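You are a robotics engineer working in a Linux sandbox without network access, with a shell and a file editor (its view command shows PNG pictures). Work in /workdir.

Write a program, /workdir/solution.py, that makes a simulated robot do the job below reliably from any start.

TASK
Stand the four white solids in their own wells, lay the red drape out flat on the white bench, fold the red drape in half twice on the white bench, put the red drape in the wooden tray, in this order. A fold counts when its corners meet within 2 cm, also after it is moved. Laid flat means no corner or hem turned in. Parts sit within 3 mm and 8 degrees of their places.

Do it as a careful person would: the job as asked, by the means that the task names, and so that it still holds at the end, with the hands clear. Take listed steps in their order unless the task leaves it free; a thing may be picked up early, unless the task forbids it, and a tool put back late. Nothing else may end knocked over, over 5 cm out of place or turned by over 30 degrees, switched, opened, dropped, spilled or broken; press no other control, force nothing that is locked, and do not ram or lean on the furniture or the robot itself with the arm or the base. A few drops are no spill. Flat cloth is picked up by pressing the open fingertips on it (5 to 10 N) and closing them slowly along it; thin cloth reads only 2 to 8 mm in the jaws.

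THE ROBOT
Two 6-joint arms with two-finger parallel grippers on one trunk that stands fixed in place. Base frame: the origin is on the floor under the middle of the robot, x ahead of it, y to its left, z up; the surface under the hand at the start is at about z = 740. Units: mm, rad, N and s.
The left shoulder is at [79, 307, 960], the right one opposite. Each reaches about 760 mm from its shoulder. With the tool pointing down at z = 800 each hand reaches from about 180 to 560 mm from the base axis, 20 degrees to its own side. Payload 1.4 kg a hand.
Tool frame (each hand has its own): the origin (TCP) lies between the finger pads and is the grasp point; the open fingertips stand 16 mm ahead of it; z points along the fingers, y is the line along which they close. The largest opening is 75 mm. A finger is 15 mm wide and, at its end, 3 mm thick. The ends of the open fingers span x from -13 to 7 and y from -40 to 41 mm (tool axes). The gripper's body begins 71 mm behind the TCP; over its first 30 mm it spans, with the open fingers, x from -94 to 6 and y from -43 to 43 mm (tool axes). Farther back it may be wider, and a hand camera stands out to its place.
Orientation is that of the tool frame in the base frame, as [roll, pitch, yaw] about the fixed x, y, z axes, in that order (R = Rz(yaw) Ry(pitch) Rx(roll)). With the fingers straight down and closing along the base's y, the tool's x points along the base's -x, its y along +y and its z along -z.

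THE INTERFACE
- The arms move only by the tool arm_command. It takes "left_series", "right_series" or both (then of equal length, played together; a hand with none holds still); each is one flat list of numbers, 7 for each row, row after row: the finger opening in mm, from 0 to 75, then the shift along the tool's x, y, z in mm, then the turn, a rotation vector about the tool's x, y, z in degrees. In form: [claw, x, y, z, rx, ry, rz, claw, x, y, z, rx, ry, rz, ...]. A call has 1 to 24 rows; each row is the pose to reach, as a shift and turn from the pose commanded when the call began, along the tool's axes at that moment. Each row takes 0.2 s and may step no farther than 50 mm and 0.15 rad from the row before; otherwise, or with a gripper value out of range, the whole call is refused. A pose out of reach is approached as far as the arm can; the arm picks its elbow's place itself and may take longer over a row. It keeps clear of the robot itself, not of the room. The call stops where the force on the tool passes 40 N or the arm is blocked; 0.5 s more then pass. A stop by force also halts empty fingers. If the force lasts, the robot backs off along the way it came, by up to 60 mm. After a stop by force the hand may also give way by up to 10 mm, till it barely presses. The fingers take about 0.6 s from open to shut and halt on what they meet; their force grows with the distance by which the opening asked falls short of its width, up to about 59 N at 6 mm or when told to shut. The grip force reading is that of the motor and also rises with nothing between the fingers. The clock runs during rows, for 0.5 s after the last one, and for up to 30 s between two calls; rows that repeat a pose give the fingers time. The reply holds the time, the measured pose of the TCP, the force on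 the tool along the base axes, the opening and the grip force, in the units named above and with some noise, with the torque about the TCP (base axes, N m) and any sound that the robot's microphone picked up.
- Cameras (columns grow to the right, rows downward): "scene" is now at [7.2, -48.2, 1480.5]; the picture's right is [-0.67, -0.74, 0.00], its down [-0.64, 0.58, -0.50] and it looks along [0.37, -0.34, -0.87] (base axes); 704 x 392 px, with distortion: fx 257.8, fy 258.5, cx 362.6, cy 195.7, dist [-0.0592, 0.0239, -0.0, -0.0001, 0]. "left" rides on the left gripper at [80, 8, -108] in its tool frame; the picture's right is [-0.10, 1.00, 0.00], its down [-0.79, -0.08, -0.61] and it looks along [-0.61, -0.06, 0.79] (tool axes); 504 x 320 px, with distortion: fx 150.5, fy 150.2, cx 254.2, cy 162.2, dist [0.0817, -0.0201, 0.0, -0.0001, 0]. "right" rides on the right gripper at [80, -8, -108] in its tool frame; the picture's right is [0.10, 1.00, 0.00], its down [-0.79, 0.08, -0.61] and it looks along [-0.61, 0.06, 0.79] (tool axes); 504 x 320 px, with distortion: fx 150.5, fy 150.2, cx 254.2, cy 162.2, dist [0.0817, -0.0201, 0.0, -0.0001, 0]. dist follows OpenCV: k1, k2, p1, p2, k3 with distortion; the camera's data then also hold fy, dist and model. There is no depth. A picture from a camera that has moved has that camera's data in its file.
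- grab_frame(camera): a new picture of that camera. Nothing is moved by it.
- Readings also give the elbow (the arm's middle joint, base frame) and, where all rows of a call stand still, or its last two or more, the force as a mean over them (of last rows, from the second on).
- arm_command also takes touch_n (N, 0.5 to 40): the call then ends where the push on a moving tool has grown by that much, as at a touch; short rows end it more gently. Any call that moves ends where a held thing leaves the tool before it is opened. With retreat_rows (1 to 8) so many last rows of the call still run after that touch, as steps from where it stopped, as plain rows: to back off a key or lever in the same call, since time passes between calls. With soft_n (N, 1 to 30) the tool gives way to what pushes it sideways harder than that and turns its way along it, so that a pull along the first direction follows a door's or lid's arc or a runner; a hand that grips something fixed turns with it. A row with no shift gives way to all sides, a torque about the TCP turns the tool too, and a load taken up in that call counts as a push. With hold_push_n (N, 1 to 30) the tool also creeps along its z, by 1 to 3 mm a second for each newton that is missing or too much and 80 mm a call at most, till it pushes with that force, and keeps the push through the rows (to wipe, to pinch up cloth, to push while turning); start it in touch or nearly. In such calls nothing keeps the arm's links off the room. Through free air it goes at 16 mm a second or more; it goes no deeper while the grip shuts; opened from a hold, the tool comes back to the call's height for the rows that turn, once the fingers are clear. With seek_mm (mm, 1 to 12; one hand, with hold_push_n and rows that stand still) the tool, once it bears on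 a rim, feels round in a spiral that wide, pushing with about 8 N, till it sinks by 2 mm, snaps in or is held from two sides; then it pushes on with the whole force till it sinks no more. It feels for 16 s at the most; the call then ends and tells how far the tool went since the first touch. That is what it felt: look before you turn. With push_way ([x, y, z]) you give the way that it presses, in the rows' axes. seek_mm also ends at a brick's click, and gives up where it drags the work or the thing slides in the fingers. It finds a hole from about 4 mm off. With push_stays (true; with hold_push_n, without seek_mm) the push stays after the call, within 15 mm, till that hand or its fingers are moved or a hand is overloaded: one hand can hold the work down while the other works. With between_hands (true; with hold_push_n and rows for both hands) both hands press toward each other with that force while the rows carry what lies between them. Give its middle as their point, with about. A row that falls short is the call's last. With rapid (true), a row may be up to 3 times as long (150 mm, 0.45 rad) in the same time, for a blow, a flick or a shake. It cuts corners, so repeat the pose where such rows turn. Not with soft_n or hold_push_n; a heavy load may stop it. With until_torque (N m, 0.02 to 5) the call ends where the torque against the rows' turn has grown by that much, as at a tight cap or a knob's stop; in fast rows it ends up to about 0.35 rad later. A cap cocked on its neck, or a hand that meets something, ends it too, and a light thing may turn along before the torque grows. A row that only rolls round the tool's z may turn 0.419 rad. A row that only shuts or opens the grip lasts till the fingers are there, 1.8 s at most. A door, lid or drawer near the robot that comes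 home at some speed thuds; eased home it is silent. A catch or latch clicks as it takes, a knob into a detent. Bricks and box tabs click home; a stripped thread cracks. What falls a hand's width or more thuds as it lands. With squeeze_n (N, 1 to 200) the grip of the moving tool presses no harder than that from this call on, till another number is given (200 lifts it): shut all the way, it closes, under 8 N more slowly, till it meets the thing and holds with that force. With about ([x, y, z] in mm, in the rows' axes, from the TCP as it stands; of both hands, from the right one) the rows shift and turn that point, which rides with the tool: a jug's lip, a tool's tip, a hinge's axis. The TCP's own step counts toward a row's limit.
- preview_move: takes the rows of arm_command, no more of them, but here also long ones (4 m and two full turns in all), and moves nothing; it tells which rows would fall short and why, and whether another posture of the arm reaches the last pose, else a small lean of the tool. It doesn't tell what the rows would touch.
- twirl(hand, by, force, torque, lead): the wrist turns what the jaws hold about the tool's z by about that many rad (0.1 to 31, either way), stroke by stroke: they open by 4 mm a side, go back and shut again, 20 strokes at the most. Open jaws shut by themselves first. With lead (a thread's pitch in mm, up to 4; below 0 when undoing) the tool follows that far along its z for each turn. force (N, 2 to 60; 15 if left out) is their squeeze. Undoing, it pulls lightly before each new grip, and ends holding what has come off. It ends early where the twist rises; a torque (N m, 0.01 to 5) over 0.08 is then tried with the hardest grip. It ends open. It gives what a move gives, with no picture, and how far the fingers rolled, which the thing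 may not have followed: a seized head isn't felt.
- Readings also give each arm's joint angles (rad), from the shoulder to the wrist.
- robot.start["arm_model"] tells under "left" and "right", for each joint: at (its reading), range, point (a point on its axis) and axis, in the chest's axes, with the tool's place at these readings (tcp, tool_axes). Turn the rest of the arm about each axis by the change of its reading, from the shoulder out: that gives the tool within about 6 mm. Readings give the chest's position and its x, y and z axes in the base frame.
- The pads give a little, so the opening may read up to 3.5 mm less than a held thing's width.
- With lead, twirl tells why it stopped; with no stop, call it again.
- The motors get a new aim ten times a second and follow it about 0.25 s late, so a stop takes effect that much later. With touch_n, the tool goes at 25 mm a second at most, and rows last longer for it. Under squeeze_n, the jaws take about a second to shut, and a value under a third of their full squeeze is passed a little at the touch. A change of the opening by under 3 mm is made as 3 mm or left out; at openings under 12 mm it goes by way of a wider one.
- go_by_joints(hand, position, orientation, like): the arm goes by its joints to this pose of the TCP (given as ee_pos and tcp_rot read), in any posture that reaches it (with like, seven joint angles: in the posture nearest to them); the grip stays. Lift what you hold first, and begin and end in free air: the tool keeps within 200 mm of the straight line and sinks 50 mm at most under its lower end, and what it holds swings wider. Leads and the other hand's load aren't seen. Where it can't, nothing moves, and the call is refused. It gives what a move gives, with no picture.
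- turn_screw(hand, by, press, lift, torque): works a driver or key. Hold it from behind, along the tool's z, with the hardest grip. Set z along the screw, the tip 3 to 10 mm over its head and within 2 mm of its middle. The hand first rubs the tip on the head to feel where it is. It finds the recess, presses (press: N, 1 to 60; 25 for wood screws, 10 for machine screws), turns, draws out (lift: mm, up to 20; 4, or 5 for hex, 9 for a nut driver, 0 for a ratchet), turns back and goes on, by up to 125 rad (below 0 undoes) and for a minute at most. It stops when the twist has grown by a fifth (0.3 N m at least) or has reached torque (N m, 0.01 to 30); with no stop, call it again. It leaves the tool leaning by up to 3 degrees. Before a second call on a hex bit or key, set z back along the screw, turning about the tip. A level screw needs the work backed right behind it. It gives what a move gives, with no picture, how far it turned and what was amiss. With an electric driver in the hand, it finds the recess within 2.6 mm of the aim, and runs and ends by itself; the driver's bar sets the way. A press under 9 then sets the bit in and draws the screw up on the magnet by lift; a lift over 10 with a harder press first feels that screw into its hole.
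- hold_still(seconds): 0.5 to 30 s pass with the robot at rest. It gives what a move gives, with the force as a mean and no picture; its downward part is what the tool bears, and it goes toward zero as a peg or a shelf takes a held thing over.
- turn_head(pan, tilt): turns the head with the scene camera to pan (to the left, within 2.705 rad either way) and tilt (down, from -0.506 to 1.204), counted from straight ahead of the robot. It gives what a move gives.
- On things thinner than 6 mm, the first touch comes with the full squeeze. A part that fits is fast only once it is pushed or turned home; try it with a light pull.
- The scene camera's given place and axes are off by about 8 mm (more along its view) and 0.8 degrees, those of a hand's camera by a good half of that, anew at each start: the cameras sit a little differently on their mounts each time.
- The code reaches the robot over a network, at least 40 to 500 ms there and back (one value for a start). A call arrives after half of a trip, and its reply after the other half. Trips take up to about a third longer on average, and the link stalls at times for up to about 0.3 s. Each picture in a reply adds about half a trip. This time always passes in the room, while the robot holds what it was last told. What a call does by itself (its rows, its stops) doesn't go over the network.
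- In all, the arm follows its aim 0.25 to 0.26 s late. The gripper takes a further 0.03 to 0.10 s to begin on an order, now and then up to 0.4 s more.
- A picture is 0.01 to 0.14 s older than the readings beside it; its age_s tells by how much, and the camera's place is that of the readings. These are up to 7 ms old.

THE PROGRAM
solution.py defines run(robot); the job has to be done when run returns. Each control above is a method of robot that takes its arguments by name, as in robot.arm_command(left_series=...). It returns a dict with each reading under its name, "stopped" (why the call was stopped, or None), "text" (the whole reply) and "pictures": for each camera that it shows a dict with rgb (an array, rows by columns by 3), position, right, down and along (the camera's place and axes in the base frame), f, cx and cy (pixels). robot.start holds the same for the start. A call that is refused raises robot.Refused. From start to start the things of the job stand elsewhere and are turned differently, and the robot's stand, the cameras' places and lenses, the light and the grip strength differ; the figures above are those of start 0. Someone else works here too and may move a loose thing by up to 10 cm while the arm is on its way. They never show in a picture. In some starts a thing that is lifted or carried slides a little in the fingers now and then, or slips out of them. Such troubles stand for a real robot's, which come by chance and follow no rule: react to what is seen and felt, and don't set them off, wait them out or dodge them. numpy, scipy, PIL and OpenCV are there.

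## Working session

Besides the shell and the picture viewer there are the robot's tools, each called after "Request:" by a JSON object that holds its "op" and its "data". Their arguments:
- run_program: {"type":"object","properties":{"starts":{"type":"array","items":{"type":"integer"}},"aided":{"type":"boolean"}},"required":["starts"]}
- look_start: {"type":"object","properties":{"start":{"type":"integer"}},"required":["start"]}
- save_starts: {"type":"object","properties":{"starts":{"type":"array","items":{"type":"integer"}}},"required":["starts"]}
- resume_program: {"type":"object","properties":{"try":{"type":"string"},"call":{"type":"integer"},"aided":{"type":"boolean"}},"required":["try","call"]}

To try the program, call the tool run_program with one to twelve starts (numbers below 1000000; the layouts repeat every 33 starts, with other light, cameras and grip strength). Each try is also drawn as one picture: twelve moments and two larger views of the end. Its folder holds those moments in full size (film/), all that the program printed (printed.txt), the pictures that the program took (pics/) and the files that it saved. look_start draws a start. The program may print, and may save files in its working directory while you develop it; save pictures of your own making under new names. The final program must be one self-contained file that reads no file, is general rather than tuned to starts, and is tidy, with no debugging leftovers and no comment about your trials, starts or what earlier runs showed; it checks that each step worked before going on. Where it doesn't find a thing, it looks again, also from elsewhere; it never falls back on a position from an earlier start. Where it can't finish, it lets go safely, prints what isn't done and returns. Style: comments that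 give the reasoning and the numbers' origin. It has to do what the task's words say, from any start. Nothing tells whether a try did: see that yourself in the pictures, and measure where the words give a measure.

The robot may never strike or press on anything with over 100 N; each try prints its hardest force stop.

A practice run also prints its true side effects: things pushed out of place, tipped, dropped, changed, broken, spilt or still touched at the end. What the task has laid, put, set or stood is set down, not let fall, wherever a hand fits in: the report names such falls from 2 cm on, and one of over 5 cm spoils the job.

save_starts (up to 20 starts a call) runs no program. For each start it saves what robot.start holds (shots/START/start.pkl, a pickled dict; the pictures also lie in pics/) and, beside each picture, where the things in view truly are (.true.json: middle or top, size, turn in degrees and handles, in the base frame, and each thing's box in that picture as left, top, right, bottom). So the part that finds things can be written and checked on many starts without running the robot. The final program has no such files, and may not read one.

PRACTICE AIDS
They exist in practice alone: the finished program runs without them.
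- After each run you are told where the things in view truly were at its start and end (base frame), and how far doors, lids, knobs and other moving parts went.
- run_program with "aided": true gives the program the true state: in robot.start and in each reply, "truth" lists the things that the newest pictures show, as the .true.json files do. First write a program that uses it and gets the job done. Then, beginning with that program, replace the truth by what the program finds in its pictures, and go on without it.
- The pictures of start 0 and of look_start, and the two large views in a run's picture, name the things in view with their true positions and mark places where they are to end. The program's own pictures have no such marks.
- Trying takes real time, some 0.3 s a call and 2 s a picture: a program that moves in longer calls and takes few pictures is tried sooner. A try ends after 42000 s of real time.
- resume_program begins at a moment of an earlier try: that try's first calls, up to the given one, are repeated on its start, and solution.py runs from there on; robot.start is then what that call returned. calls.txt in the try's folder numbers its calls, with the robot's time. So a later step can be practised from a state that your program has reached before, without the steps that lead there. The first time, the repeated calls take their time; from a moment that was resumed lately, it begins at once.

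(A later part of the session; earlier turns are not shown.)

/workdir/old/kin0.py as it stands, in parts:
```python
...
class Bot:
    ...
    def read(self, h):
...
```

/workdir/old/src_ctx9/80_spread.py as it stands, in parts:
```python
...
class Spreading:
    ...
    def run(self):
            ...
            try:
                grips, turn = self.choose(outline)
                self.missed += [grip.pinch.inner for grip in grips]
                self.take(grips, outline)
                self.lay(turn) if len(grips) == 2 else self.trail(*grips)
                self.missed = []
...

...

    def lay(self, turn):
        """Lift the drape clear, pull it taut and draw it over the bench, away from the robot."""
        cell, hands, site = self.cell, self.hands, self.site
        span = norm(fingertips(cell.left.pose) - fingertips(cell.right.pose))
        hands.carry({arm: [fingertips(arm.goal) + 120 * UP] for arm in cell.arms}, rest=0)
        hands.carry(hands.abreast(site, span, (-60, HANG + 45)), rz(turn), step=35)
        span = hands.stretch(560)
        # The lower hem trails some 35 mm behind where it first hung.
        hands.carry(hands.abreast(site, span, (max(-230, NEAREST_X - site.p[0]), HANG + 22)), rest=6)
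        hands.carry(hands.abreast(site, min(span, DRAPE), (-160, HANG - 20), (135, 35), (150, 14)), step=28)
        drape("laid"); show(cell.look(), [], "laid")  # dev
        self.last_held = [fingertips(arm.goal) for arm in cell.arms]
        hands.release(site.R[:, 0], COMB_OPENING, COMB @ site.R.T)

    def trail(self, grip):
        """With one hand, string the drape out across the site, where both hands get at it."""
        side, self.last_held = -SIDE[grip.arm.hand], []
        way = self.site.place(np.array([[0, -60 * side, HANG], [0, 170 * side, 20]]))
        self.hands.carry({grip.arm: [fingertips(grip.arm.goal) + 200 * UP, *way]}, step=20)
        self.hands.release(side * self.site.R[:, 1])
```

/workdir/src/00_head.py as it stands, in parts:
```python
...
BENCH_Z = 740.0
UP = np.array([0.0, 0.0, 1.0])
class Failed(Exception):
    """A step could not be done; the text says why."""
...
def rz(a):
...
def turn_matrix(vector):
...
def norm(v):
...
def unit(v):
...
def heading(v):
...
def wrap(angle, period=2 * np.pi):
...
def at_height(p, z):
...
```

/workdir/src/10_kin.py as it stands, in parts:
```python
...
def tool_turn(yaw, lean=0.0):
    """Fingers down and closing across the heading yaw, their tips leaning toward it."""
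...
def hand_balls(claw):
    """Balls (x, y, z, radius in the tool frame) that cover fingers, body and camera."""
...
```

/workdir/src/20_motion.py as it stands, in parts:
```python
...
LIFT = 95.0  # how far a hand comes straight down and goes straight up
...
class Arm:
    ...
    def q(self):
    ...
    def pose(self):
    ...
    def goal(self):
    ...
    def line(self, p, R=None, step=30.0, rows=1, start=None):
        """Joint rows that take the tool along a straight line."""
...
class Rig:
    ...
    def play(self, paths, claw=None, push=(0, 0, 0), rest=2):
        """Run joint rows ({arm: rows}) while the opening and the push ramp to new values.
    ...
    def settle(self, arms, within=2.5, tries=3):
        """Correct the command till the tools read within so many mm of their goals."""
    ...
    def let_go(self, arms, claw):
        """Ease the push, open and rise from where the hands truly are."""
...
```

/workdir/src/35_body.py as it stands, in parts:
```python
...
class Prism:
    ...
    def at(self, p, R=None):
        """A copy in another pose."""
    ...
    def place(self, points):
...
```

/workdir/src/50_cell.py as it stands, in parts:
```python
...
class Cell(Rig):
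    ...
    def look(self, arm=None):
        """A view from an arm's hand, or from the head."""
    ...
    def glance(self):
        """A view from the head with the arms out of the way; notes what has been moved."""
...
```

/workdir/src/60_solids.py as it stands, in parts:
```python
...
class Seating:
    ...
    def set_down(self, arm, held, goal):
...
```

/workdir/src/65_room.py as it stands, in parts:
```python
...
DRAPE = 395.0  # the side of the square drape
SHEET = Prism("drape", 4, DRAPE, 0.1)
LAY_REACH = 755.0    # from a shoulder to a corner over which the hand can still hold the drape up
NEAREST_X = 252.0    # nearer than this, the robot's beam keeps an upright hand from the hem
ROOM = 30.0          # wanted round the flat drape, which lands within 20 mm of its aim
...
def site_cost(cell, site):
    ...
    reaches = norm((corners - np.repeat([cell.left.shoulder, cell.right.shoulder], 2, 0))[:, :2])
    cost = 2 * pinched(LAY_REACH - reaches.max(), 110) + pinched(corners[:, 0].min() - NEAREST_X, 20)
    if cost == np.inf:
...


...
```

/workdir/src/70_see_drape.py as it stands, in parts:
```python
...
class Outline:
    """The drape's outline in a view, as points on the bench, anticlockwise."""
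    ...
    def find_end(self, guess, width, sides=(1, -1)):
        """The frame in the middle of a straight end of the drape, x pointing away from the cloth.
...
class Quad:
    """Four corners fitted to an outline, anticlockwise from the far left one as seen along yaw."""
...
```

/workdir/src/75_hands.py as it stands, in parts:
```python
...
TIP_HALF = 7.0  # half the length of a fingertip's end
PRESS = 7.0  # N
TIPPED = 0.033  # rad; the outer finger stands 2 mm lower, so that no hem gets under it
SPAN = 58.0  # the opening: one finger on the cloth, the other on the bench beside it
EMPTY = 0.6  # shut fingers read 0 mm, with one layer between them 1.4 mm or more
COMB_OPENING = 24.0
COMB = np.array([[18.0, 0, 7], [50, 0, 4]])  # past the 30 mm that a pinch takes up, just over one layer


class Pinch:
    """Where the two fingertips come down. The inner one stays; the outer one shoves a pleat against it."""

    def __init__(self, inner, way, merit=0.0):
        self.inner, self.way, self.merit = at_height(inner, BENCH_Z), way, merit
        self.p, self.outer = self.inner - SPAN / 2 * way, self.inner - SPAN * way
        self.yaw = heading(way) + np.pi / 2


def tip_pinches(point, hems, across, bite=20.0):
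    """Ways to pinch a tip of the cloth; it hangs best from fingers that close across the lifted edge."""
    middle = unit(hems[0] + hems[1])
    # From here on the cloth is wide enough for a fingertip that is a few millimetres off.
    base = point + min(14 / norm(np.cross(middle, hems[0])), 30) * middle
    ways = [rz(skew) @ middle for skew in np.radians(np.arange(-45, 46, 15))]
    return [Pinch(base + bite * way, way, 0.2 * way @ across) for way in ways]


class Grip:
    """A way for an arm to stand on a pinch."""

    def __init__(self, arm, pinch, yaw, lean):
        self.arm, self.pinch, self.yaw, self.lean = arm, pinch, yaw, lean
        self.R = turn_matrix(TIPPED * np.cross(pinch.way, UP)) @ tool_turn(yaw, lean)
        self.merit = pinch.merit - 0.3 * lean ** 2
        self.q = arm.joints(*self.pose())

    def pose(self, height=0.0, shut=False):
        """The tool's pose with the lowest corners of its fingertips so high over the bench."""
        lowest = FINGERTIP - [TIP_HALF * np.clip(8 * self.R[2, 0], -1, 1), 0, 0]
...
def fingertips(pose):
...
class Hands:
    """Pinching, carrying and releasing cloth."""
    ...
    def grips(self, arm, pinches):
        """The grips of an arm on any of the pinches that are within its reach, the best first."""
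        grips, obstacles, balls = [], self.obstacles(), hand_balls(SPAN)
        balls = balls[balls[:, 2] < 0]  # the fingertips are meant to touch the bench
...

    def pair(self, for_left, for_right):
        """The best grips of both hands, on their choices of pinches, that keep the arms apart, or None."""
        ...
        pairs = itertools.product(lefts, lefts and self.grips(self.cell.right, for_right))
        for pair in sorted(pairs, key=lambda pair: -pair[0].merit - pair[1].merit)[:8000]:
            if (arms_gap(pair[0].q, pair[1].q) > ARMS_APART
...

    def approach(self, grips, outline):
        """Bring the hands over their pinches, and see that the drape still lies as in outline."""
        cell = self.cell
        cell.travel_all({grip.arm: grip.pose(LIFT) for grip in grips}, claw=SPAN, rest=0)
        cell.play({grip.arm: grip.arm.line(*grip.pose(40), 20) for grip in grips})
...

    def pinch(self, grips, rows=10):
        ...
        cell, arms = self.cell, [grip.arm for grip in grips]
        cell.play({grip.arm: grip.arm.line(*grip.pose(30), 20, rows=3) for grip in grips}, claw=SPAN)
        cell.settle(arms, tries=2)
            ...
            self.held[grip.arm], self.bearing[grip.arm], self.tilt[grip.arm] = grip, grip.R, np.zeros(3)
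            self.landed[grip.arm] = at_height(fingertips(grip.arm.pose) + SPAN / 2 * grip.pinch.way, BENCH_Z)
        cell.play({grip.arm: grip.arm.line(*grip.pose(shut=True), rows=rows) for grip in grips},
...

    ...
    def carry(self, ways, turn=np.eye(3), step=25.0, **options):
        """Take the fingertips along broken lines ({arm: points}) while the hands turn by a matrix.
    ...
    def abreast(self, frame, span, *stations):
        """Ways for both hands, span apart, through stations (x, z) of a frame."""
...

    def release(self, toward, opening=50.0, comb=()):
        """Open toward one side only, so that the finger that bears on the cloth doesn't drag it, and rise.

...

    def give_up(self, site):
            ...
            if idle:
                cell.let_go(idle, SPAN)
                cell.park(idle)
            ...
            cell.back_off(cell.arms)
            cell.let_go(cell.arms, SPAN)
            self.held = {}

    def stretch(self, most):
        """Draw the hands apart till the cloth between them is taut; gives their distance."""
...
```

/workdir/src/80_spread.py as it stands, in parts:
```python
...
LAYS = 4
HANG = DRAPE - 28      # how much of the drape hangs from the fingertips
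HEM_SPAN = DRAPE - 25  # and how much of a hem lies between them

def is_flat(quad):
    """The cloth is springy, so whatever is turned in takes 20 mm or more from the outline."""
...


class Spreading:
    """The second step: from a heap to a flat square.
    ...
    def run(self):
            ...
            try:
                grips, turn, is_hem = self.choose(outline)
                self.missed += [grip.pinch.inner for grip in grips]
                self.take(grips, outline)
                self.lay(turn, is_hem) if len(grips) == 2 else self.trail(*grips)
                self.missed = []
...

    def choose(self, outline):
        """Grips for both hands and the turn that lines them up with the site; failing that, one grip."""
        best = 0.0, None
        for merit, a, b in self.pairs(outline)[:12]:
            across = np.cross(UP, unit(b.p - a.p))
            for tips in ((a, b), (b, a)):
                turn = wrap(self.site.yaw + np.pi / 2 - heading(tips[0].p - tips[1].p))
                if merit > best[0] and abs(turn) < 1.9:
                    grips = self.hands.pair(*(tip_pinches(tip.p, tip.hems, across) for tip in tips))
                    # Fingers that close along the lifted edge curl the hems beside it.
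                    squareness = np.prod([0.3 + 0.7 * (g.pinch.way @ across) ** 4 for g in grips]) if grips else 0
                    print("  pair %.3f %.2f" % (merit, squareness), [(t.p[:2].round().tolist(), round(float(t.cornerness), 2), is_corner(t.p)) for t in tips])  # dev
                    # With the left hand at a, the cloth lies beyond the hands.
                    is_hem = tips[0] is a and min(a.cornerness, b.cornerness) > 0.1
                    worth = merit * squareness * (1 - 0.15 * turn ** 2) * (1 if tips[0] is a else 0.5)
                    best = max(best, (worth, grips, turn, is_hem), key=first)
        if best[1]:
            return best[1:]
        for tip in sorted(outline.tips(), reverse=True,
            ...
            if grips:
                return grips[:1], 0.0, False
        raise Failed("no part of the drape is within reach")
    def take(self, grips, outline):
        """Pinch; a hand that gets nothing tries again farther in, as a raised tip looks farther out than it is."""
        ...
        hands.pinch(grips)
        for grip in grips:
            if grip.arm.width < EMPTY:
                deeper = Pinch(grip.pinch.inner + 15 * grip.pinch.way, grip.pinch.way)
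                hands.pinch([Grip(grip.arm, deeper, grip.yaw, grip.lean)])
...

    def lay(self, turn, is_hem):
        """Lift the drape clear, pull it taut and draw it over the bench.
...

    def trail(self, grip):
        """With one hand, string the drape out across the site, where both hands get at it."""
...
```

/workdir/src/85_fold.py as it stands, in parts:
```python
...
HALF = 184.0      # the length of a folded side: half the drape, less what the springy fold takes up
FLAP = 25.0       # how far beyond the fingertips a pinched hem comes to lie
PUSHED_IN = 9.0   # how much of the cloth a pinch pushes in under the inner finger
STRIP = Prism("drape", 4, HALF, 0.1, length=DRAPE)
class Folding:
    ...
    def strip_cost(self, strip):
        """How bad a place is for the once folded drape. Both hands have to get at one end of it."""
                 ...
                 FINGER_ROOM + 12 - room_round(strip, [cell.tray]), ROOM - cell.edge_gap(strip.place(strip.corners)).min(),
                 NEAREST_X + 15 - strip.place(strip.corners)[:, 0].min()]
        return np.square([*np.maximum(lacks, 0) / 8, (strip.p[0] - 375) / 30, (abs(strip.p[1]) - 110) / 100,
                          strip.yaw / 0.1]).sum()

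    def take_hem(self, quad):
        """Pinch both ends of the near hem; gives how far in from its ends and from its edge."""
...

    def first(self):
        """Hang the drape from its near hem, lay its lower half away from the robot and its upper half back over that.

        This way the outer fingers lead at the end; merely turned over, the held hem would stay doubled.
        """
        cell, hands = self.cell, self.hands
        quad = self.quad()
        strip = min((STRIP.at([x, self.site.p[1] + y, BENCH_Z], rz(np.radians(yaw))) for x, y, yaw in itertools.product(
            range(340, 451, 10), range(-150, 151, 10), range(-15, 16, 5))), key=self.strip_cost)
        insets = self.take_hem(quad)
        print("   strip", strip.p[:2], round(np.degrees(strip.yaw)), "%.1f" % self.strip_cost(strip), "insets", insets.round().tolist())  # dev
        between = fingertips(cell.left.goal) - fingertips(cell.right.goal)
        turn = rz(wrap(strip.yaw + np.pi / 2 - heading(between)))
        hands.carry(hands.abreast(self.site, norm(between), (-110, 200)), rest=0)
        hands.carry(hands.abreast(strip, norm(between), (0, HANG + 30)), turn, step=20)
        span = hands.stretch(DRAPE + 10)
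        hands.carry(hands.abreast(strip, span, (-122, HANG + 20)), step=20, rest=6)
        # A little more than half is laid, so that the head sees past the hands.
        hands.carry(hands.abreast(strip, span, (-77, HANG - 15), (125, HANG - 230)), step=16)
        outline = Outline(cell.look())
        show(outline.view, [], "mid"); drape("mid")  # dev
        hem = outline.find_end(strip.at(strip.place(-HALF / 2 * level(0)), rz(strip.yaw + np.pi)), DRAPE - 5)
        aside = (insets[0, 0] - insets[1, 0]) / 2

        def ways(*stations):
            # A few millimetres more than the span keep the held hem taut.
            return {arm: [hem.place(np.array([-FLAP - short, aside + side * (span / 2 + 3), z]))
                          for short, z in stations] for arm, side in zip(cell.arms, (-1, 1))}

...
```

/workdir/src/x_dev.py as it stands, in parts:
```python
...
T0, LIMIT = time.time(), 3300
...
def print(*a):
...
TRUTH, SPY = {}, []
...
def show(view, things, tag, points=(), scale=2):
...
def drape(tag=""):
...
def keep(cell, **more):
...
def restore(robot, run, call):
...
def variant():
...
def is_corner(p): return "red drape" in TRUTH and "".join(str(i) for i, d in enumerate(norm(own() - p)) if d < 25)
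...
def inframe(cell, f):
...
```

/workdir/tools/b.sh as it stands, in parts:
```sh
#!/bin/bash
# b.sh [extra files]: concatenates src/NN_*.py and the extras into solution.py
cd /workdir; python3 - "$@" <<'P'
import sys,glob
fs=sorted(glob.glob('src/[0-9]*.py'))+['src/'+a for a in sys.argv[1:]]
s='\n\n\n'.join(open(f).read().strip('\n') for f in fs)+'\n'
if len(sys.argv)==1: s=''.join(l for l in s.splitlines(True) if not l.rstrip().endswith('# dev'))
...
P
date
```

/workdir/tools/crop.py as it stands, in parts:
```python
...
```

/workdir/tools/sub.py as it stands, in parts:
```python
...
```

```bash
cd /workdir; grep -v "refind\|pressed\|shut \|lack 0.0" runs/071_start102/log.txt | cut -c1-220
```

```text
VARIANT run="067_start102",call=307,site=(470,100),do="s12t"
DRAPE spread [[387, 324, 741], [615, 287, 741], [551, -37, 745], [345, -67, 741]] open 0.67 top 766.0 call 309 real 549
   quad [494.5 119.8] len [228.6 393.2 295.9 375.2] blunt [2.5 3.5 1.3 9.8] waves [ 5.5  5.9 11.8 22. ] area 0.675
  pair 1.025 0.99 [([384, 328], 0.81, '0'), ([343, -65], 0.97, '3')]
   agreement 0.99 left [415.8 308. ] [81.  0.] 0.61
   agreement 1.00 right [378.9 -54.5] [84.  0.] 0.63
   widths [1.5, 2.2] call 321
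   stretch 389 375
DRAPE laid -1 [[295, 298, 755], [630, 281, 744], [618, -96, 741], [294, -97, 744]] open 0.85 top 756.0 call 327 real 642
     tips [291.  282.7 744. ] [294.9 -87.3 742.7] [1.5, 2.2]
DRAPE spread [[297, 292, 747], [629, 280, 744], [614, -98, 741], [315, -92, 760]] open 0.87 top 760.0 call 333 real 658
   quad [446.6  96.6] len [374.5 398.  341.3 374.4] blunt [8.1 8.4 4.6 4.8] waves [ 3.3 20.8  8.7  7.6] area 0.856
  pair 0.315 0.32 [([277, -99], 0.59, ''), ([613, -95], 0.55, '2')]
  pair 0.315 0.00 [([613, -95], 0.55, '2'), ([277, -99], 0.59, '')]
  pair 0.279 0.29 [([627, 282], 0.28, '1'), ([266, 300], 0.53, '')]
  pair 0.279 0.00 [([266, 300], 0.53, ''), ([627, 282], 0.28, '1')]
  pair 0.235 0.20 [([627, 282], 0.28, '1'), ([613, -95], 0.55, '2')]
  pair 0.112 0.99 [([266, 300], 0.53, ''), ([277, -99], 0.59, '')]
   agreement 0.97 left [300.5 283.3] [-92.   0.] 0.60
   agreement 0.98 right [310.7 -85.8] [90.  0.] 0.63
   widths [2.4, 10.7] call 345
   stretch 420 387
DRAPE laid -1 [[296, 298, 741], [614, 259, 744], [575, -117, 741], [312, -96, 742]] open 0.8 top 765.0 call 352 real 762
     tips [291.4 292.  743. ] [293.2 -93.8 742. ] [2.2, 10.7]
DRAPE spread [[308, 291, 741], [613, 259, 744], [575, -118, 741], [317, -95, 742]] open 0.81 top 769.0 call 358 real 780
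   quad [438.8  83.8] len [334.7 396.6 304.5 375.9] blunt [7.3 3.8 1.3 5.2] waves [5.5 8.6 7.3 7.5] area 0.798
  pair 0.207 0.19 [([611, 262], 0.28, '1'), ([574, -115], 0.39, '2')]
  pair 0.193 0.31 [([269, -103], 0.49, ''), ([574, -115], 0.39, '2')]
  pair 0.193 0.00 [([574, -115], 0.39, '2'), ([269, -103], 0.49, '')]
  pair 0.039 0.00 [([611, 262], 0.28, '1'), ([307, 302], 0.01, '0')]
  pair 0.039 0.00 [([307, 302], 0.01, '0'), ([611, 262], 0.28, '1')]
   agreement 0.96 left [302.3 -81.6] [-65.  25.] 0.48
   agreement 0.96 right [558.8 -81. ] [10. 25.] 0.58
   widths [2.9, 2] call 370
   stretch 308 284
DRAPE laid 1 [[363, 284, 740], [290, -37, 741], [591, -52, 755], [592, 212, 763]] open 0.64 top 782.0 call 376 real 878
     tips [590.4 237.7 762.8] [589.3 -42.2 760.1] [2.9, 2]
DRAPE spread [[363, 284, 741], [290, -38, 741], [600, -46, 763], [612, 219, 744]] open 0.65 top 776.0 call 382 real 897
   quad [471.4 127.2] len [319.9 348.9 341.7 319.8] blunt [14.9 15.6  1.   4.2] waves [23.7 10.7  8.3 52.1] area 0.653
  pair 0.102 0.32 [([290, -36], 0.79, '1'), ([633, -43], 0, '')]
  pair 0.102 0.00 [([633, -43], 0, ''), ([290, -36], 0.79, '1')]
  pair 0.101 0.23 [([290, -36], 0.79, '1'), ([593, -49], 0, '2')]
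  pair 0.101 0.55 [([593, -49], 0, '2'), ([290, -36], 0.79, '1')]
  pair 0.023 0.48 [([367, 305], 0, '0'), ([290, -36], 0.79, '1')]
   agreement 1.00 left [320.8 -10.3] [-50.  15.] 0.56
   agreement 0.61 right [602.1  -9.4] [26. 40.] 0.48
Taking the drape anew: the drape no longer lies where it was seen.
Traceback (most recent call last):
  File "solution.py", line 2650, in run
    try: main(Spy(robot))
         ~~~~^^^^^^^^^^^^
  File "solution.py", line 2696, in main
    if "s" in v["do"]: job.spreading.run()
                       ~~~~~~~~~~~~~~~~~^^
  File "solution.py", line 2270, in run
    raise Failed("the drape would not lie flat")
<run_path>.Failed: the drape would not lie flat

real 923
```

```bash
cd /workdir; python3 tools/top.py 3 480 260 runs/071_start102/dbg_309_spread.pkl runs/071_start102/dbg_333_spread.pkl runs/071_start102/dbg_358_spread.pkl; ls runs/071_start102/film; grep "pressed\|shut " runs/071_start102/log.txt | head -8
```

```text
00_0s.png
01_44s.png
02_86s.png
03_126s.png
04_180s.png
05_252s.png
06_313s.png
07_435s.png
08_514s.png
09_597s.png
10_651s.png
11_692s.png
   pressed left [-7.7  0.5  0.1] [-1.6  1.5 13.3]
   pressed right [-1.1 -1.4 -0.1] [ 0.3  2.5 13.4]
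   shut left [-12.3   1.    0.5] [-5.7 -0.5 11. ]
   shut right [-6.8 -0.2  0.2] [-7.  -2.8 10.6]
   pressed left [-5.8  3.1  1.1] [-2.1 -0.7 18.1]
   pressed right [-2.8 -4.1 -0.2] [ 0.4  0.5 13.6]
   shut left [-10.2   3.6   1.4] [-5.7 -1.6 13.1]
   shut right [-5.5 -4.6  0.3] [-6.3 -1.6 10.4]
```

View /workdir/v/a.png

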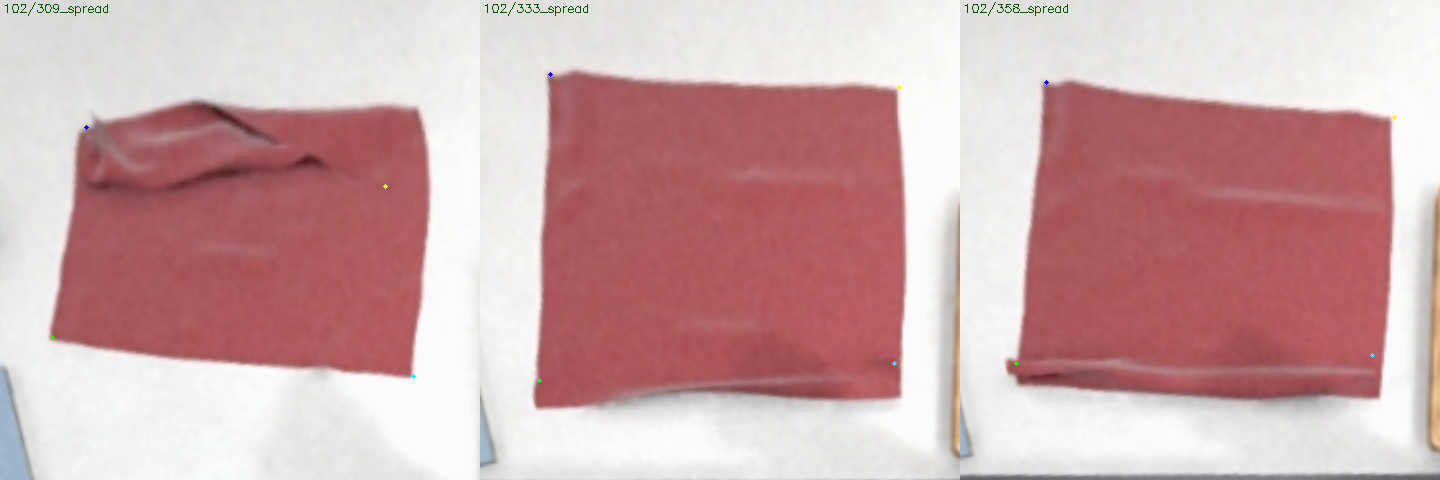

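View /workdir/runs/071_start102/film.png

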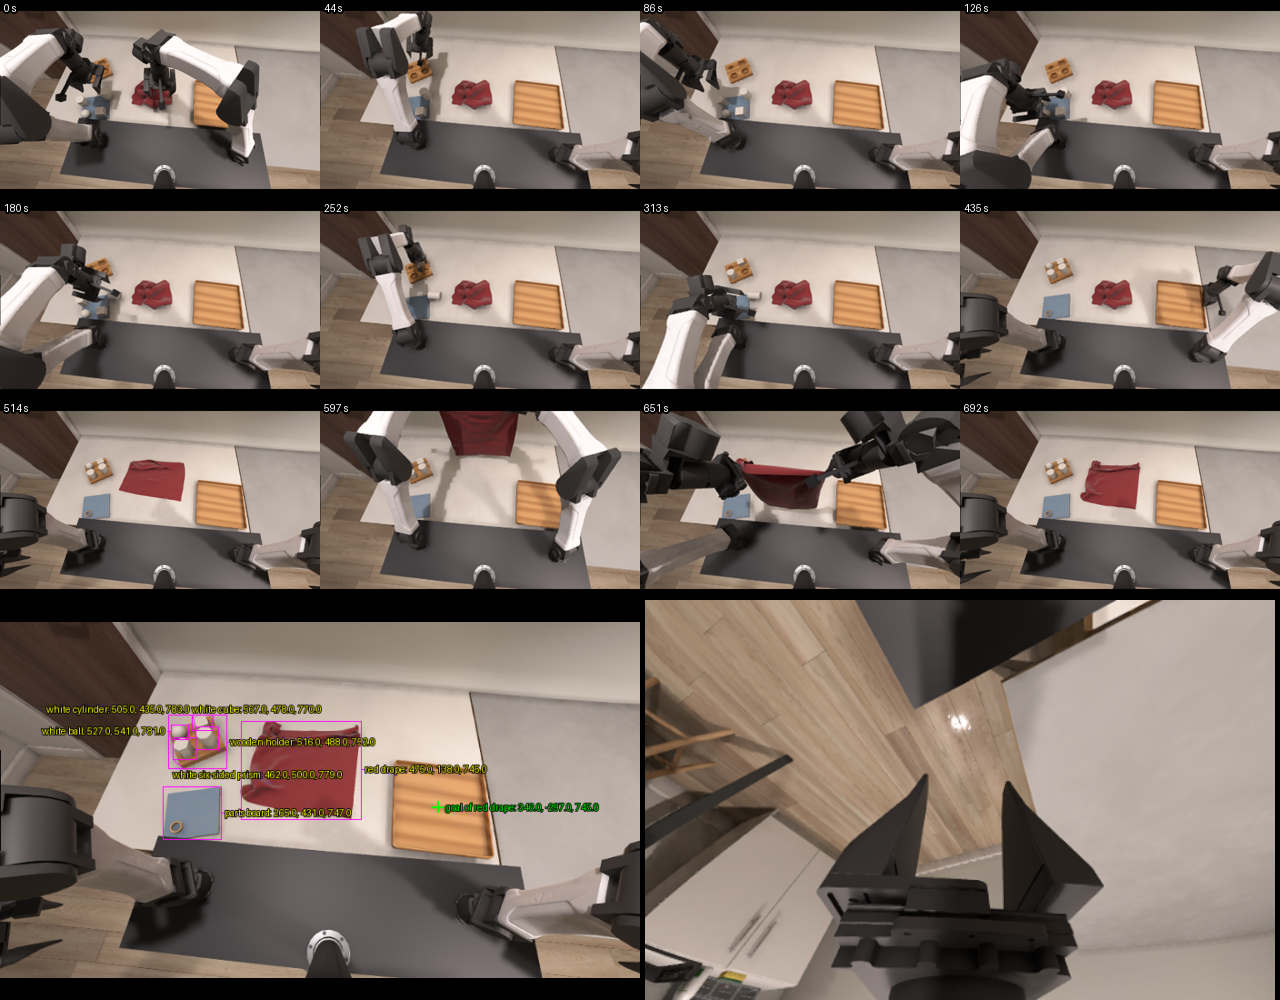

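```bash
cd /workdir
cp src/x_run.py src/x_job.py; cat > src/x_run.py <<'E'


def main(robot):
    global SPAN, TIPPED
    v = variant(); SPAN, TIPPED = v.get("span", 72.), v.get("tipped", 0.0)
    c, more = restore(robot, v["run"], v["call"]); h = Hands(c); s = Spreading(h); s.site = site = SHEET.at(*more["site"]); site.p[0] = v.get("x", 430)
    def rel(): return ((np.array(TRUTH["red drape"]["own_corners"]) - site.p) @ site.R).round()
    for bite, side in v["tests"]:
        o = Outline(c.glance()); q = Quad(o, site.yaw); corners, inward = q.corners[1:3], -q.out[1]; along = unit(corners[::-1] - corners)
        grips = h.pair(*([Pinch(p + side * a + bite * inward, inward)] for p, a in zip(corners, along)))
        h.take(grips, o); show(c.look(c.left), [], "got"); c.look(); print("got", *rel(), *[((fingertips(arm.pose) - site.p) @ site.R).round() for arm in c.arms])
        hang = DRAPE - bite + 8
        span = norm(fingertips(c.left.pose) - fingertips(c.right.pose))
        h.carry({arm: [fingertips(arm.goal) + 120 * UP] for arm in c.arms}, rest=0)
        h.carry(h.abreast(site, span, (40, hang + 45)), rz(site.yaw - heading(inward)), step=35)
        span = h.stretch(560)
        h.carry(h.abreast(site, span, (200, hang + 22)), rest=6)
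        show(c.look(), [], "hang"); print("hang", *rel()); show(c.look(c.left), [], "hanghand")
        h.carry(h.abreast(site, span, (150, hang - 20), (197 - hang + 10, 45), (197 - hang, 8)), step=28)
        show(c.look(), [], "laid"); print("laid", *rel(), *[((fingertips(arm.pose) - site.p) @ site.R).round() for arm in c.arms])
        show(c.look(c.left), [], "hand")
        gs = []
        for arm, g in h.held.items():
            pinch = Pinch(fingertips(arm.goal), site.R[:, 0]); gs.append(Grip(arm, pinch, g.yaw + wrap(pinch.yaw - g.yaw, np.pi), g.lean))
        P = v.get("press", 5)
        c.play({g.arm: g.arm.line(*g.pose(shut=True), rows=4) for g in gs}, push=-P * UP)
        c.play({g.arm: g.arm.line(*g.pose(), rows=10) for g in gs}, push=-P * UP, claw=SPAN)
        print("opened", [(arm.width, arm.force, arm.pose[0] - arm.goal[0]) for arm in c.arms]); show(c.look(c.left), [], "opened")
        c.play({g.arm: g.arm.line(*g.pose(LIFT), 15) for g in gs}); h.held = {}
        show(c.look(c.left), [], "after")
        o = Outline(c.glance()); show(o.view, [], "spread"); keep(c, site=(site.p, site.R))
        print("REL", bite, side, *rel(), TRUTH["red drape"]["lies_open"], TRUTH["red drape"]["top_z"], is_flat(Quad(o, site.yaw)), robot.calls, "real %.0f" % (time.time() - T0))
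E
tools/b.sh x_dev.py x_run.py; echo 'run="067_start102",call=307,tests=[(88,16),(88,16)]' > /tmp/variants
```

```text
2719 lines
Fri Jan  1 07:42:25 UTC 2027
```

Request:
{"op": "resume_program", "data": {"try": "067_start102", "call": 307, "aided": true}}

```text
start 102: the program ran to its end; ended at 612 s after 64 calls; force stops 0; side effects: none; picture: runs/072_start102/film.png
truly, at the start (base frame, mm): wooden holder middle [518.0, 488.0, 752.0], turned 123.0 degrees; white cube middle [228.0, 381.0, 770.0], turned -77.0 degrees; white cylinder middle [336.0, 376.0, 783.0], turned 109.0 degrees; white six-sided prism middle [278.0, 503.0, 779.0], turned -68.0 degrees; white ball middle [209.0, 463.0, 774.0], turned -77.0 degrees; red drape middle [380.0, 122.0, 759.0], its own corners [[412.0, 154.0, 741.0], [303.0, 226.0, 741.0], [370.0, 54.0, 741.0], [491.0, 42.0, 741.0]], 25% lying open; white bench top [496.0, 140.0, 740.0], turned 90.0 degrees; drape tray top [343.0, -281.0, 745.0], turned -92.0 degrees; parts board middle [257.0, 431.0, 747.0], turned -77.0 degrees; wooden tray middle [343.0, -281.0, 754.0], turned -92.0 degrees
truly, at the end (base frame, mm): wooden holder middle [516.0, 488.0, 752.0], turned 123.0 degrees; white cube middle [567.0, 478.0, 770.0], turned -57.0 degrees; white cylinder middle [505.0, 435.0, 783.0], turned 170.0 degrees; white six-sided prism middle [462.0, 500.0, 779.0], turned -57.0 degrees; white ball middle [527.0, 541.0, 781.0], turned -62.0 degrees; red drape middle [424.0, 97.0, 741.0], its own corners [[236.0, 297.0, 741.0], [614.0, 292.0, 744.0], [615.0, -84.0, 741.0], [230.0, -98.0, 741.0]], 97% lying open; white bench top [496.0, 140.0, 740.0], turned 90.0 degrees; drape tray top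 [346.0, -297.0, 745.0], turned -92.0 degrees; parts board middle [265.0, 431.0, 747.0], turned -77.0 degrees
```

```bash
cd /workdir; grep -v "refind\|lack 0.0" runs/072_start102/log.txt | cut -c1-220; cd runs/072_start102; python3 ../../tools/crop.py ../../v/b.png 5 0.6 250 50 760 500 $(ls dbg_*got.jpg dbg_*hand.jpg dbg_*opened.jpg dbg_*after.jpg | sort); cd /workdir; python3 tools/top.py 3 420 260 runs/072_start102/dbg_*_spread.pkl
```

```text
VARIANT run="067_start102",call=307,tests=[(88,16),(88,16)]
   quad [493.6 119.9] len [225.  393.2 295.9 375.7] blunt [0.8 3.5 1.1 9.5] waves [ 5.2  5.9 12.  24.4] area 0.675
   agreement 1.00 left [470.  302.2] [84.  0.] 0.41
   agreement 1.00 right [433.1 -57.1] [84.  0.] 0.42
   pressed left [-4.   1.4  0.5] [-0.4  1.5 13.6]
   pressed right [-1.4 -2.6  0.7] [ 0.2 -0.1 13.4]
   shut left [-12.6   2.2   0.1] [-8.1  0.3 12.3]
   shut right [-6.8 -3.7  0.5] [-7.9 -2.6  8.9]
   widths [2, 2] call 319
got [ 32. 217.   1.] [186. 188.   1.] [ 120. -138.    5.] [  -6. -175.    1.] [ 38. 203.  14.] [   5. -161.   16.]
   stretch 389 375
hang [203. 193. 313.] [221. 187.  25.] [ 223. -186.   21.] [ 206. -198.  303.]
laid [-136.  195.    1.] [179. 191.   4.] [ 186. -186.    1.] [-133. -200.    1.] [-124.  184.    6.] [-117. -186.    4.]
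opened [(71.9, array([ 4.6, -1.7,  4.3]), array([ 4.4, -1.4,  2.2])), (71.6, array([4.9, 3.4, 3.4]), array([5. , 2.5, 0.5]))]
   quad [422.9 101.9] len [386.2 395.7 388.2 373. ] blunt [6.6 3.1 2.5 5.1] waves [ 3.4  2.2 12.5  7.2] area 0.956
REL 88 16 [-198.  196.    1.] [179. 192.   4.] [ 186. -186.    1.] [-199. -198.    1.] 0.95 750.0 False 338 real 122
   quad [422.9 101.7] len [386.5 395.5 387.9 373. ] blunt [6.6 2.5 3.  5.1] waves [ 3.1  2.4 12.3  6.5] area 0.956
   agreement 0.99 left [316.8 280.7] [-90.   0.] 0.41
   agreement 0.98 right [318.1 -82.8] [90.  0.] 0.43
   pressed left [-4.1  1.7  1.3] [-1.6 -0.2 17.8]
   pressed right [-4.  -5.6  0.2] [ 0.2  0.3 13.2]
   shut left [-11.6   2.6   0.9] [-6.  -1.6 13.5]
   shut right [-9.4 -7.7  0.1] [-6.3 -1.6 10.7]
   widths [2, 2] call 351
got [-113.  193.    1.] [181. 189.   6.] [ 176. -192.    1.] [-120. -196.    1.] [-109.  181.   16.] [-111. -187.   15.]
   stretch 416 382
hang [202. 192. 311.] [222. 191.  23.] [ 222. -186.   19.] [ 202. -196.  303.]
laid [-132.  194.    0.] [184. 192.   4.] [ 184. -184.    1.] [-136. -198.    1.] [-123.  187.    4.] [-121. -191.    4.]
opened [(71.7, array([4.4, 0.4, 7.5]), array([11.2, -3.8,  3.1])), (71.6, array([4.9, 2.9, 4.9]), array([3.2, 0.8, 0.6]))]
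   quad [424.9 102.2] len [387.4 397.  389.2 371. ] blunt [7.2 1.9 3.7 4.2] waves [ 2.5  1.2 10.3  7. ] area 0.961
REL 88 16 [-194.  197.    1.] [184. 192.   4.] [ 185. -184.    1.] [-200. -198.    1.] 0.97 750.0 False 371 real 246
real 246
```

View /workdir/v/b.png

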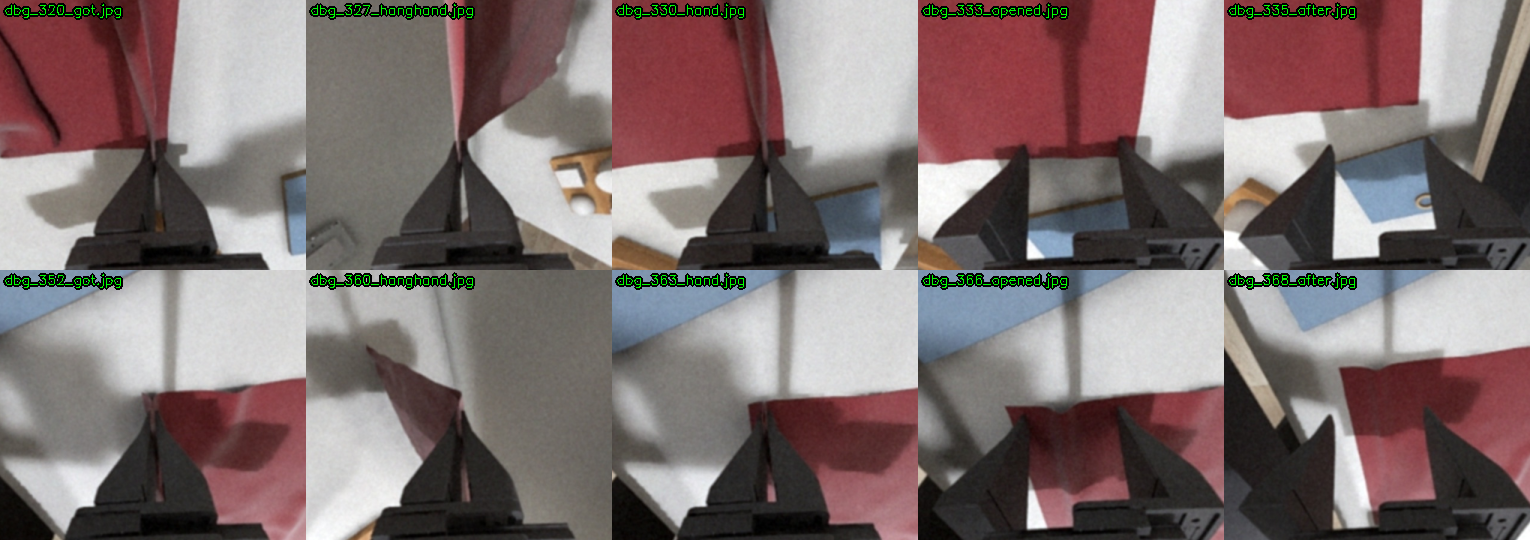

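View /workdir/v/a.png

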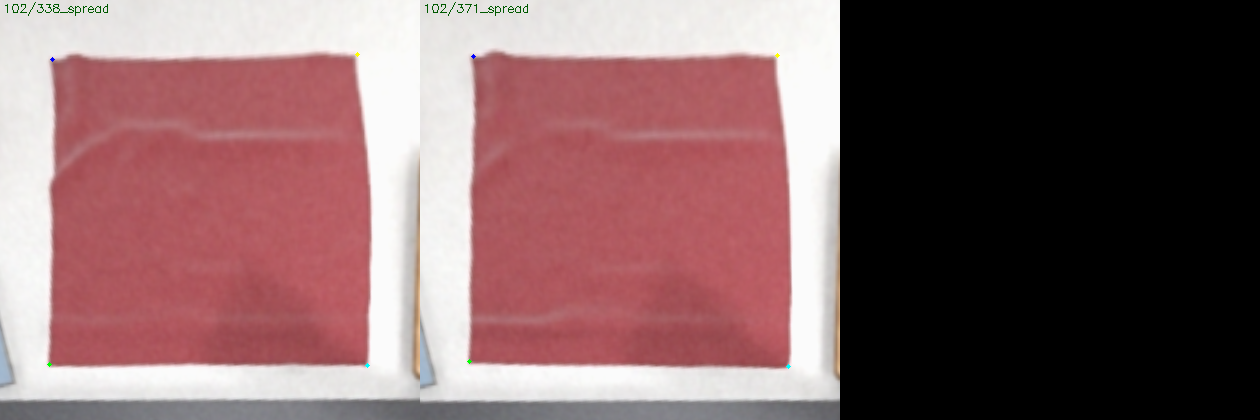

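```bash
cd /workdir
cp src/x_run.py old/x_rev.py; cp src/x_job.py src/x_run.py; rm src/x_lay.py
cat > /tmp/e.py <<'E'
exec(open('/workdir/tools/sub.py').read())
f='65_room.py'
sub(f,"LAY_REACH = 755.0","LAY_REACH = 740.0")
sub(f,"NEAREST_X = 252.0","NEAREST_X = 208.0")
sub(f,"NEAREST_X, 20)","NEAREST_X, 25)")
f='75_hands.py'
between(f,"PRESS = 7.0","def tip_pinches(",'''PRESS = 7.0  # N
EMPTY = 0.6  # shut fingers read 0 mm, with one layer between them 1.4 mm or more


class Pinch:
    """Where the two fingertips come down: the inner one on the cloth, where it stays, and the
    outer one on the bench beside it, from where it shoves the edge against the other."""

    span = 58.0
    tipped = 0.033  # rad; the outer finger stands 2 mm lower, so that no edge gets under it

    def __init__(self, inner, way, merit=0.0):
        self.inner, self.way, self.merit = at_height(inner, BENCH_Z), way, merit
        self.p, self.outer = self.inner - self.span / 2 * way, self.inner - self.span * way
        self.yaw = heading(way) + np.pi / 2


class Pleat(Pinch):
    """A pinch with both fingertips on the cloth.

    The cloth keeps the crease of a pinch, so that an edge stays turned in after it.
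    A pleat, though, can be drawn flat again by the fingers that made it.
    """

    span, tipped = 72.0, 0.0
    margin = 16.0  # from the hems to the outer fingertip, which may land 8 mm off
    depth = span + margin


def hem_pleats(left, right):
    """Pleats at both ends of a hem, as seen from outside the cloth."""
    along = unit(right - left)
    inward = np.cross(UP, along)
    return [Pleat(end + Pleat.margin * way + Pleat.depth * inward, inward) for end, way in ((left, along), (right, -along))]


''')
sub(f,"turn_matrix(TIPPED * np.cross(pinch.way, UP)) @ tool_turn(yaw, lean)\n","turn_matrix(pinch.tipped * np.cross(pinch.way, UP)) @ tool_turn(yaw, lean)\n        self.facing = np.sign(self.R[:, 1] @ pinch.way)  # which of the fingers is the inner one\n")
sub(f,"hand_balls(SPAN)","hand_balls(pinches[0].span)")
between(f,"    def pair(self,","        for pair in sorted(",'''    def pair(self, for_left, for_right, suits=bool):
        """The best grips of both hands, on their choices of pinches, that keep the arms apart, or None."""
        lefts = list(filter(suits, self.grips(self.cell.left, for_left)))
        pairs = itertools.product(lefts, lefts and filter(suits, self.grips(self.cell.right, for_right)))
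''')
sub(f,"    def approach(self,",'''    def hem_pair(self, ends, goals):
        """Grips on the ends of a hem with which it can be set down again at goals, or None."""
        landings = {(arm, grip.facing) for arm, pleat in zip(self.cell.arms, hem_pleats(*goals))
                    for grip in self.grips(arm, [pleat])}
        return self.pair(*zip(hem_pleats(*ends)), lambda grip: (grip.arm, grip.facing) in landings)

    def approach(self,''')
sub(f,"for grip in grips}, claw=SPAN, rest=0)","for grip in grips}, claw=grips[0].pinch.span, rest=0)")
sub(f,"20, rows=3) for grip in grips}, claw=SPAN)","20, rows=3) for grip in grips}, claw=grips[0].pinch.span)")
sub(f,"+ SPAN / 2 * grip.pinch.way, BENCH_Z)","+ grip.pinch.inner - grip.pinch.p, BENCH_Z)")
sub(f,"cell.let_go(idle, SPAN)","cell.let_go(idle, Pinch.span)")
sub(f,"cell.let_go(cell.arms, SPAN)","cell.let_go(cell.arms, Pinch.span)")
sub(f,"    def release(self,",'''    def set_down(self, ends, *stations):
        """Lay the ends of a pleated hem at these places, coming through stations (so far short, so high).

        The fingertips are pressed down and opened, which draws the pleats out.
        """
        cell, pleats = self.cell, []
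        for pleat, (arm, grip) in zip(hem_pleats(*ends), self.held.items()):
            off = rz(pleat.yaw - grip.pinch.yaw) @ (self.landed[arm] - grip.pinch.inner)
            # The ridge that is left of a pleat takes up 5 mm.
            pleats.append([Pleat(pleat.inner + off - 5 * pleat.way, pleat.way)])
        grips = self.pair(*pleats, lambda grip: grip.facing == self.held[grip.arm].facing)
        if not grips:
            raise Failed("the hem cannot be set down there")
        self.carry({grip.arm: [grip.pinch.inner + short * grip.pinch.way + z * UP for short, z in stations]
                    for grip in grips}, step=20, rest=0)
        cell.play({grip.arm: grip.arm.line(*grip.pose(12, shut=True), 12, rows=2) for grip in grips})
        cell.settle(cell.arms)
        cell.play({grip.arm: grip.arm.line(*grip.pose(shut=True), rows=4) for grip in grips}, push=-5 * UP)
        print("   set", *[g.arm.pose[0] - g.arm.goal[0] for g in grips], np.degrees([g.lean for g in grips]))  # dev
        cell.play({grip.arm: grip.arm.line(*grip.pose(), rows=10) for grip in grips}, push=-5 * UP, claw=Pleat.span)
        print("   opened", *[g.arm.pose[0] - g.arm.goal[0] for g in grips])  # dev
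        cell.play({grip.arm: grip.arm.line(*grip.pose(LIFT), 15) for grip in grips}, rest=0)
        self.held = {}

    def release(self,''')
sub(f,'''        for grip in grips:
            self.held[grip.arm], self.bearing''','''        for grip in sorted(grips, key=lambda grip: grip.arm.hand):
            self.held[grip.arm], self.bearing''') if 0 else None
sub(f,"for pleat, (arm, grip) in zip(hem_pleats(*ends), self.held.items()):\n            off = rz(pleat.yaw - grip.pinch.yaw) @ (self.landed[arm] - grip.pinch.inner)",
"for arm, pleat in zip(cell.arms, hem_pleats(*ends)):\n            taken = self.held[arm].pinch\n            off = rz(pleat.yaw - taken.yaw) @ (self.landed[arm] - taken.inner)")
sub(f,"EMPTY = 0.6","COMB_OPENING = 24.0\nCOMB = np.array([[18.0, 0, 7], [50, 0, 4]])  # past the 30 mm that a pinch takes up, just over one layer\nEMPTY = 0.6")

f='80_spread.py'
between(f,"HANG = DRAPE - 28","class Spreading",'''HANG = DRAPE - 28         # how much of the drape hangs from a pinched edge
PLEATED_HANG = DRAPE - 80  # and from a pleated hem


def is_flat(quad):
    """The cloth is springy, so whatever is turned in takes 20 mm or more from the outline."""
    return (quad.outline.area > 0.945 * DRAPE ** 2 and quad.lengths.min() > DRAPE - 27
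            and quad.blunt.max() < 12 and quad.waves.max() < 14)


''')
sub(f,"grips, turn, is_hem = self.choose","grips, turn = self.choose")
sub(f,"self.lay(turn, is_hem) if","self.lay(turn) if")
between(f,"    def choose(self,","        if best[1]:",'''    def choose(self, outline):
        """Grips for both hands and the turn that lines them up with the site; failing that, one grip."""
        best = 0.0, None
        for merit, a, b in self.pairs(outline)[:12]:
            across = np.cross(UP, unit(b.p - a.p))
            is_hem = abs(norm(b.p - a.p) - DRAPE) < 25 and min(a.cornerness, b.cornerness) > 0.1
            for tips in ((a, b), (b, a)):
                turn = wrap(self.site.yaw + np.pi / 2 - heading(tips[0].p - tips[1].p))
                if merit < best[0] or abs(turn) > 1.9:
                    continue
                grips, share = is_hem and tips[0] is a and self.hands.hem_pair((a.p, b.p), near_hem(self.site)), 1.0
                if not grips:
                    grips = self.hands.pair(*(tip_pinches(tip.p, tip.hems, across) for tip in tips))
                    # Fingers that close along the lifted edge curl the hems beside it.
                    share = 0.5 * np.prod([0.3 + 0.7 * (g.pinch.way @ across) ** 4 for g in grips]) if grips else 0
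                print("  pair %.3f %.2f" % (merit, share), [(t.p[:2].round().tolist(), round(float(t.cornerness), 2), is_corner(t.p)) for t in tips])  # dev
                best = max(best, (merit * share * (1 - 0.15 * turn ** 2), grips, turn), key=first)
''')
sub(f,"return grips[:1], 0.0, False","return grips[:1], 0.0")
sub(f,"deeper = Pinch(grip","deeper = type(grip.pinch)(grip")
between(f,"    def lay(self,","    def trail(",'''    def lay(self, turn):
        """Lift the drape clear, pull it taut and draw it over the bench.

        A pleated hem is drawn toward the robot, so that it lands with the same face up. Anything
        else is drawn away, so that the free corners come to lie near, where they are easy to pleat.
        """
        cell, hands, site = self.cell, self.hands, self.site
        pleated = isinstance(hands.held[cell.left].pinch, Pleat)
        hang, span = PLEATED_HANG if pleated else HANG, norm(fingertips(cell.left.pose) - fingertips(cell.right.pose))
        hands.carry({arm: [fingertips(arm.goal) + 120 * UP] for arm in cell.arms}, rest=0)
        hands.carry(hands.abreast(site, span, (40 if pleated else -40, hang + 45)), rz(turn), step=35)
        span = hands.stretch(560)
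        hands.carry(hands.abreast(site, span, (200 if pleated else -190, hang + 22)), rest=6)
        if pleated:
            hands.set_down(near_hem(site), (hang - 47, hang - 20), (10, 45))
        else:
            hands.carry(hands.abreast(site, min(span, DRAPE), (-130, hang - 20), (135, 40), (150, 25)), step=28)
            hands.release(site.R[:, 0])
        self.last_held = [at_height(fingertips(arm.goal), BENCH_Z) for arm in cell.arms]

''')
sub(f,"def is_flat(",'''def near_hem(sheet):
    """The left and the right end of the side of a prism that faces the robot."""
    return sheet.place(sheet.corners[1:3])


def is_flat(''')
f='85_fold.py'
between(f,"    def take_hem(","        quad = self.quad()\n        show(quad.outline.view, [], \"once\")",'''    def first(self):
        """Hang the drape from its near hem, lay its lower half away from the robot and its upper half back over that.

        This way the held hem keeps its face up, and the pleats can be drawn out again.
        """
        cell, hands, hang = self.cell, self.hands, PLEATED_HANG
        quad = self.quad()
        strip = min((STRIP.at([x, self.site.p[1] + y, BENCH_Z], rz(np.radians(yaw))) for x, y, yaw in itertools.product(
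            range(340, 451, 10), range(-150, 151, 10), range(-15, 16, 5))), key=self.strip_cost)
        grips = hands.hem_pair(quad.corners[1:3], near_hem(strip))
        if not grips:
            raise Failed("the near hem is out of reach")
        hands.take(grips, quad.outline)
        print("   strip", strip.p[:2], round(np.degrees(strip.yaw)), "%.1f" % self.strip_cost(strip))  # dev
        between = fingertips(cell.left.goal) - fingertips(cell.right.goal)
        turn = rz(wrap(strip.yaw + np.pi / 2 - heading(between)))
        hands.carry({arm: [fingertips(arm.goal) + 150 * UP] for arm in cell.arms}, rest=0)
        hands.carry(hands.abreast(strip, norm(between), (0, hang + 30)), turn, step=20)
        span = hands.stretch(DRAPE + 10)
        hands.carry(hands.abreast(strip, span, (-122, hang + 20)), step=20, rest=6)
        # A little more than half is laid, so that the head sees past the hands.
        hands.carry(hands.abreast(strip, span, (-77, hang - 15), (115, hang - 220)), step=16)
        outline = Outline(cell.look())
        show(outline.view, [], "mid"); drape("mid")  # dev
        hem = outline.find_end(strip.at(near_hem(strip).mean(0), rz(strip.yaw + np.pi)), DRAPE - 5)
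        print("FOLD1 hem", hem.p[:2], "%.1f span %.1f" % (np.degrees(hem.yaw), span)); inframe(cell, hem)  # dev
        hands.set_down(hem.p + np.outer((-1, 1), DRAPE / 2 * hem.R[:, 1]), (75, 85), (20, 42))
''')
sub(f,"FLAP = 25.0       # how far beyond the fingertips a pinched hem comes to lie\n","")
sub(f,"NEAREST_X + 15 -","NEAREST_X + 45 -")
sub(f,"(strip.p[0] - 375)","(strip.p[0] - 365)")
sub(f,"claw=SPAN","claw=Pinch.span")
E
python3 /tmp/e.py; grep -n "SPAN" src/[0-9]*.py; tools/b.sh x_dev.py x_run.py; echo 'run="067_start102",call=307,site=(430,100),do="s12t"' > /tmp/variants
```

```text
2736 lines
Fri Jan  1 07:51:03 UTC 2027
```

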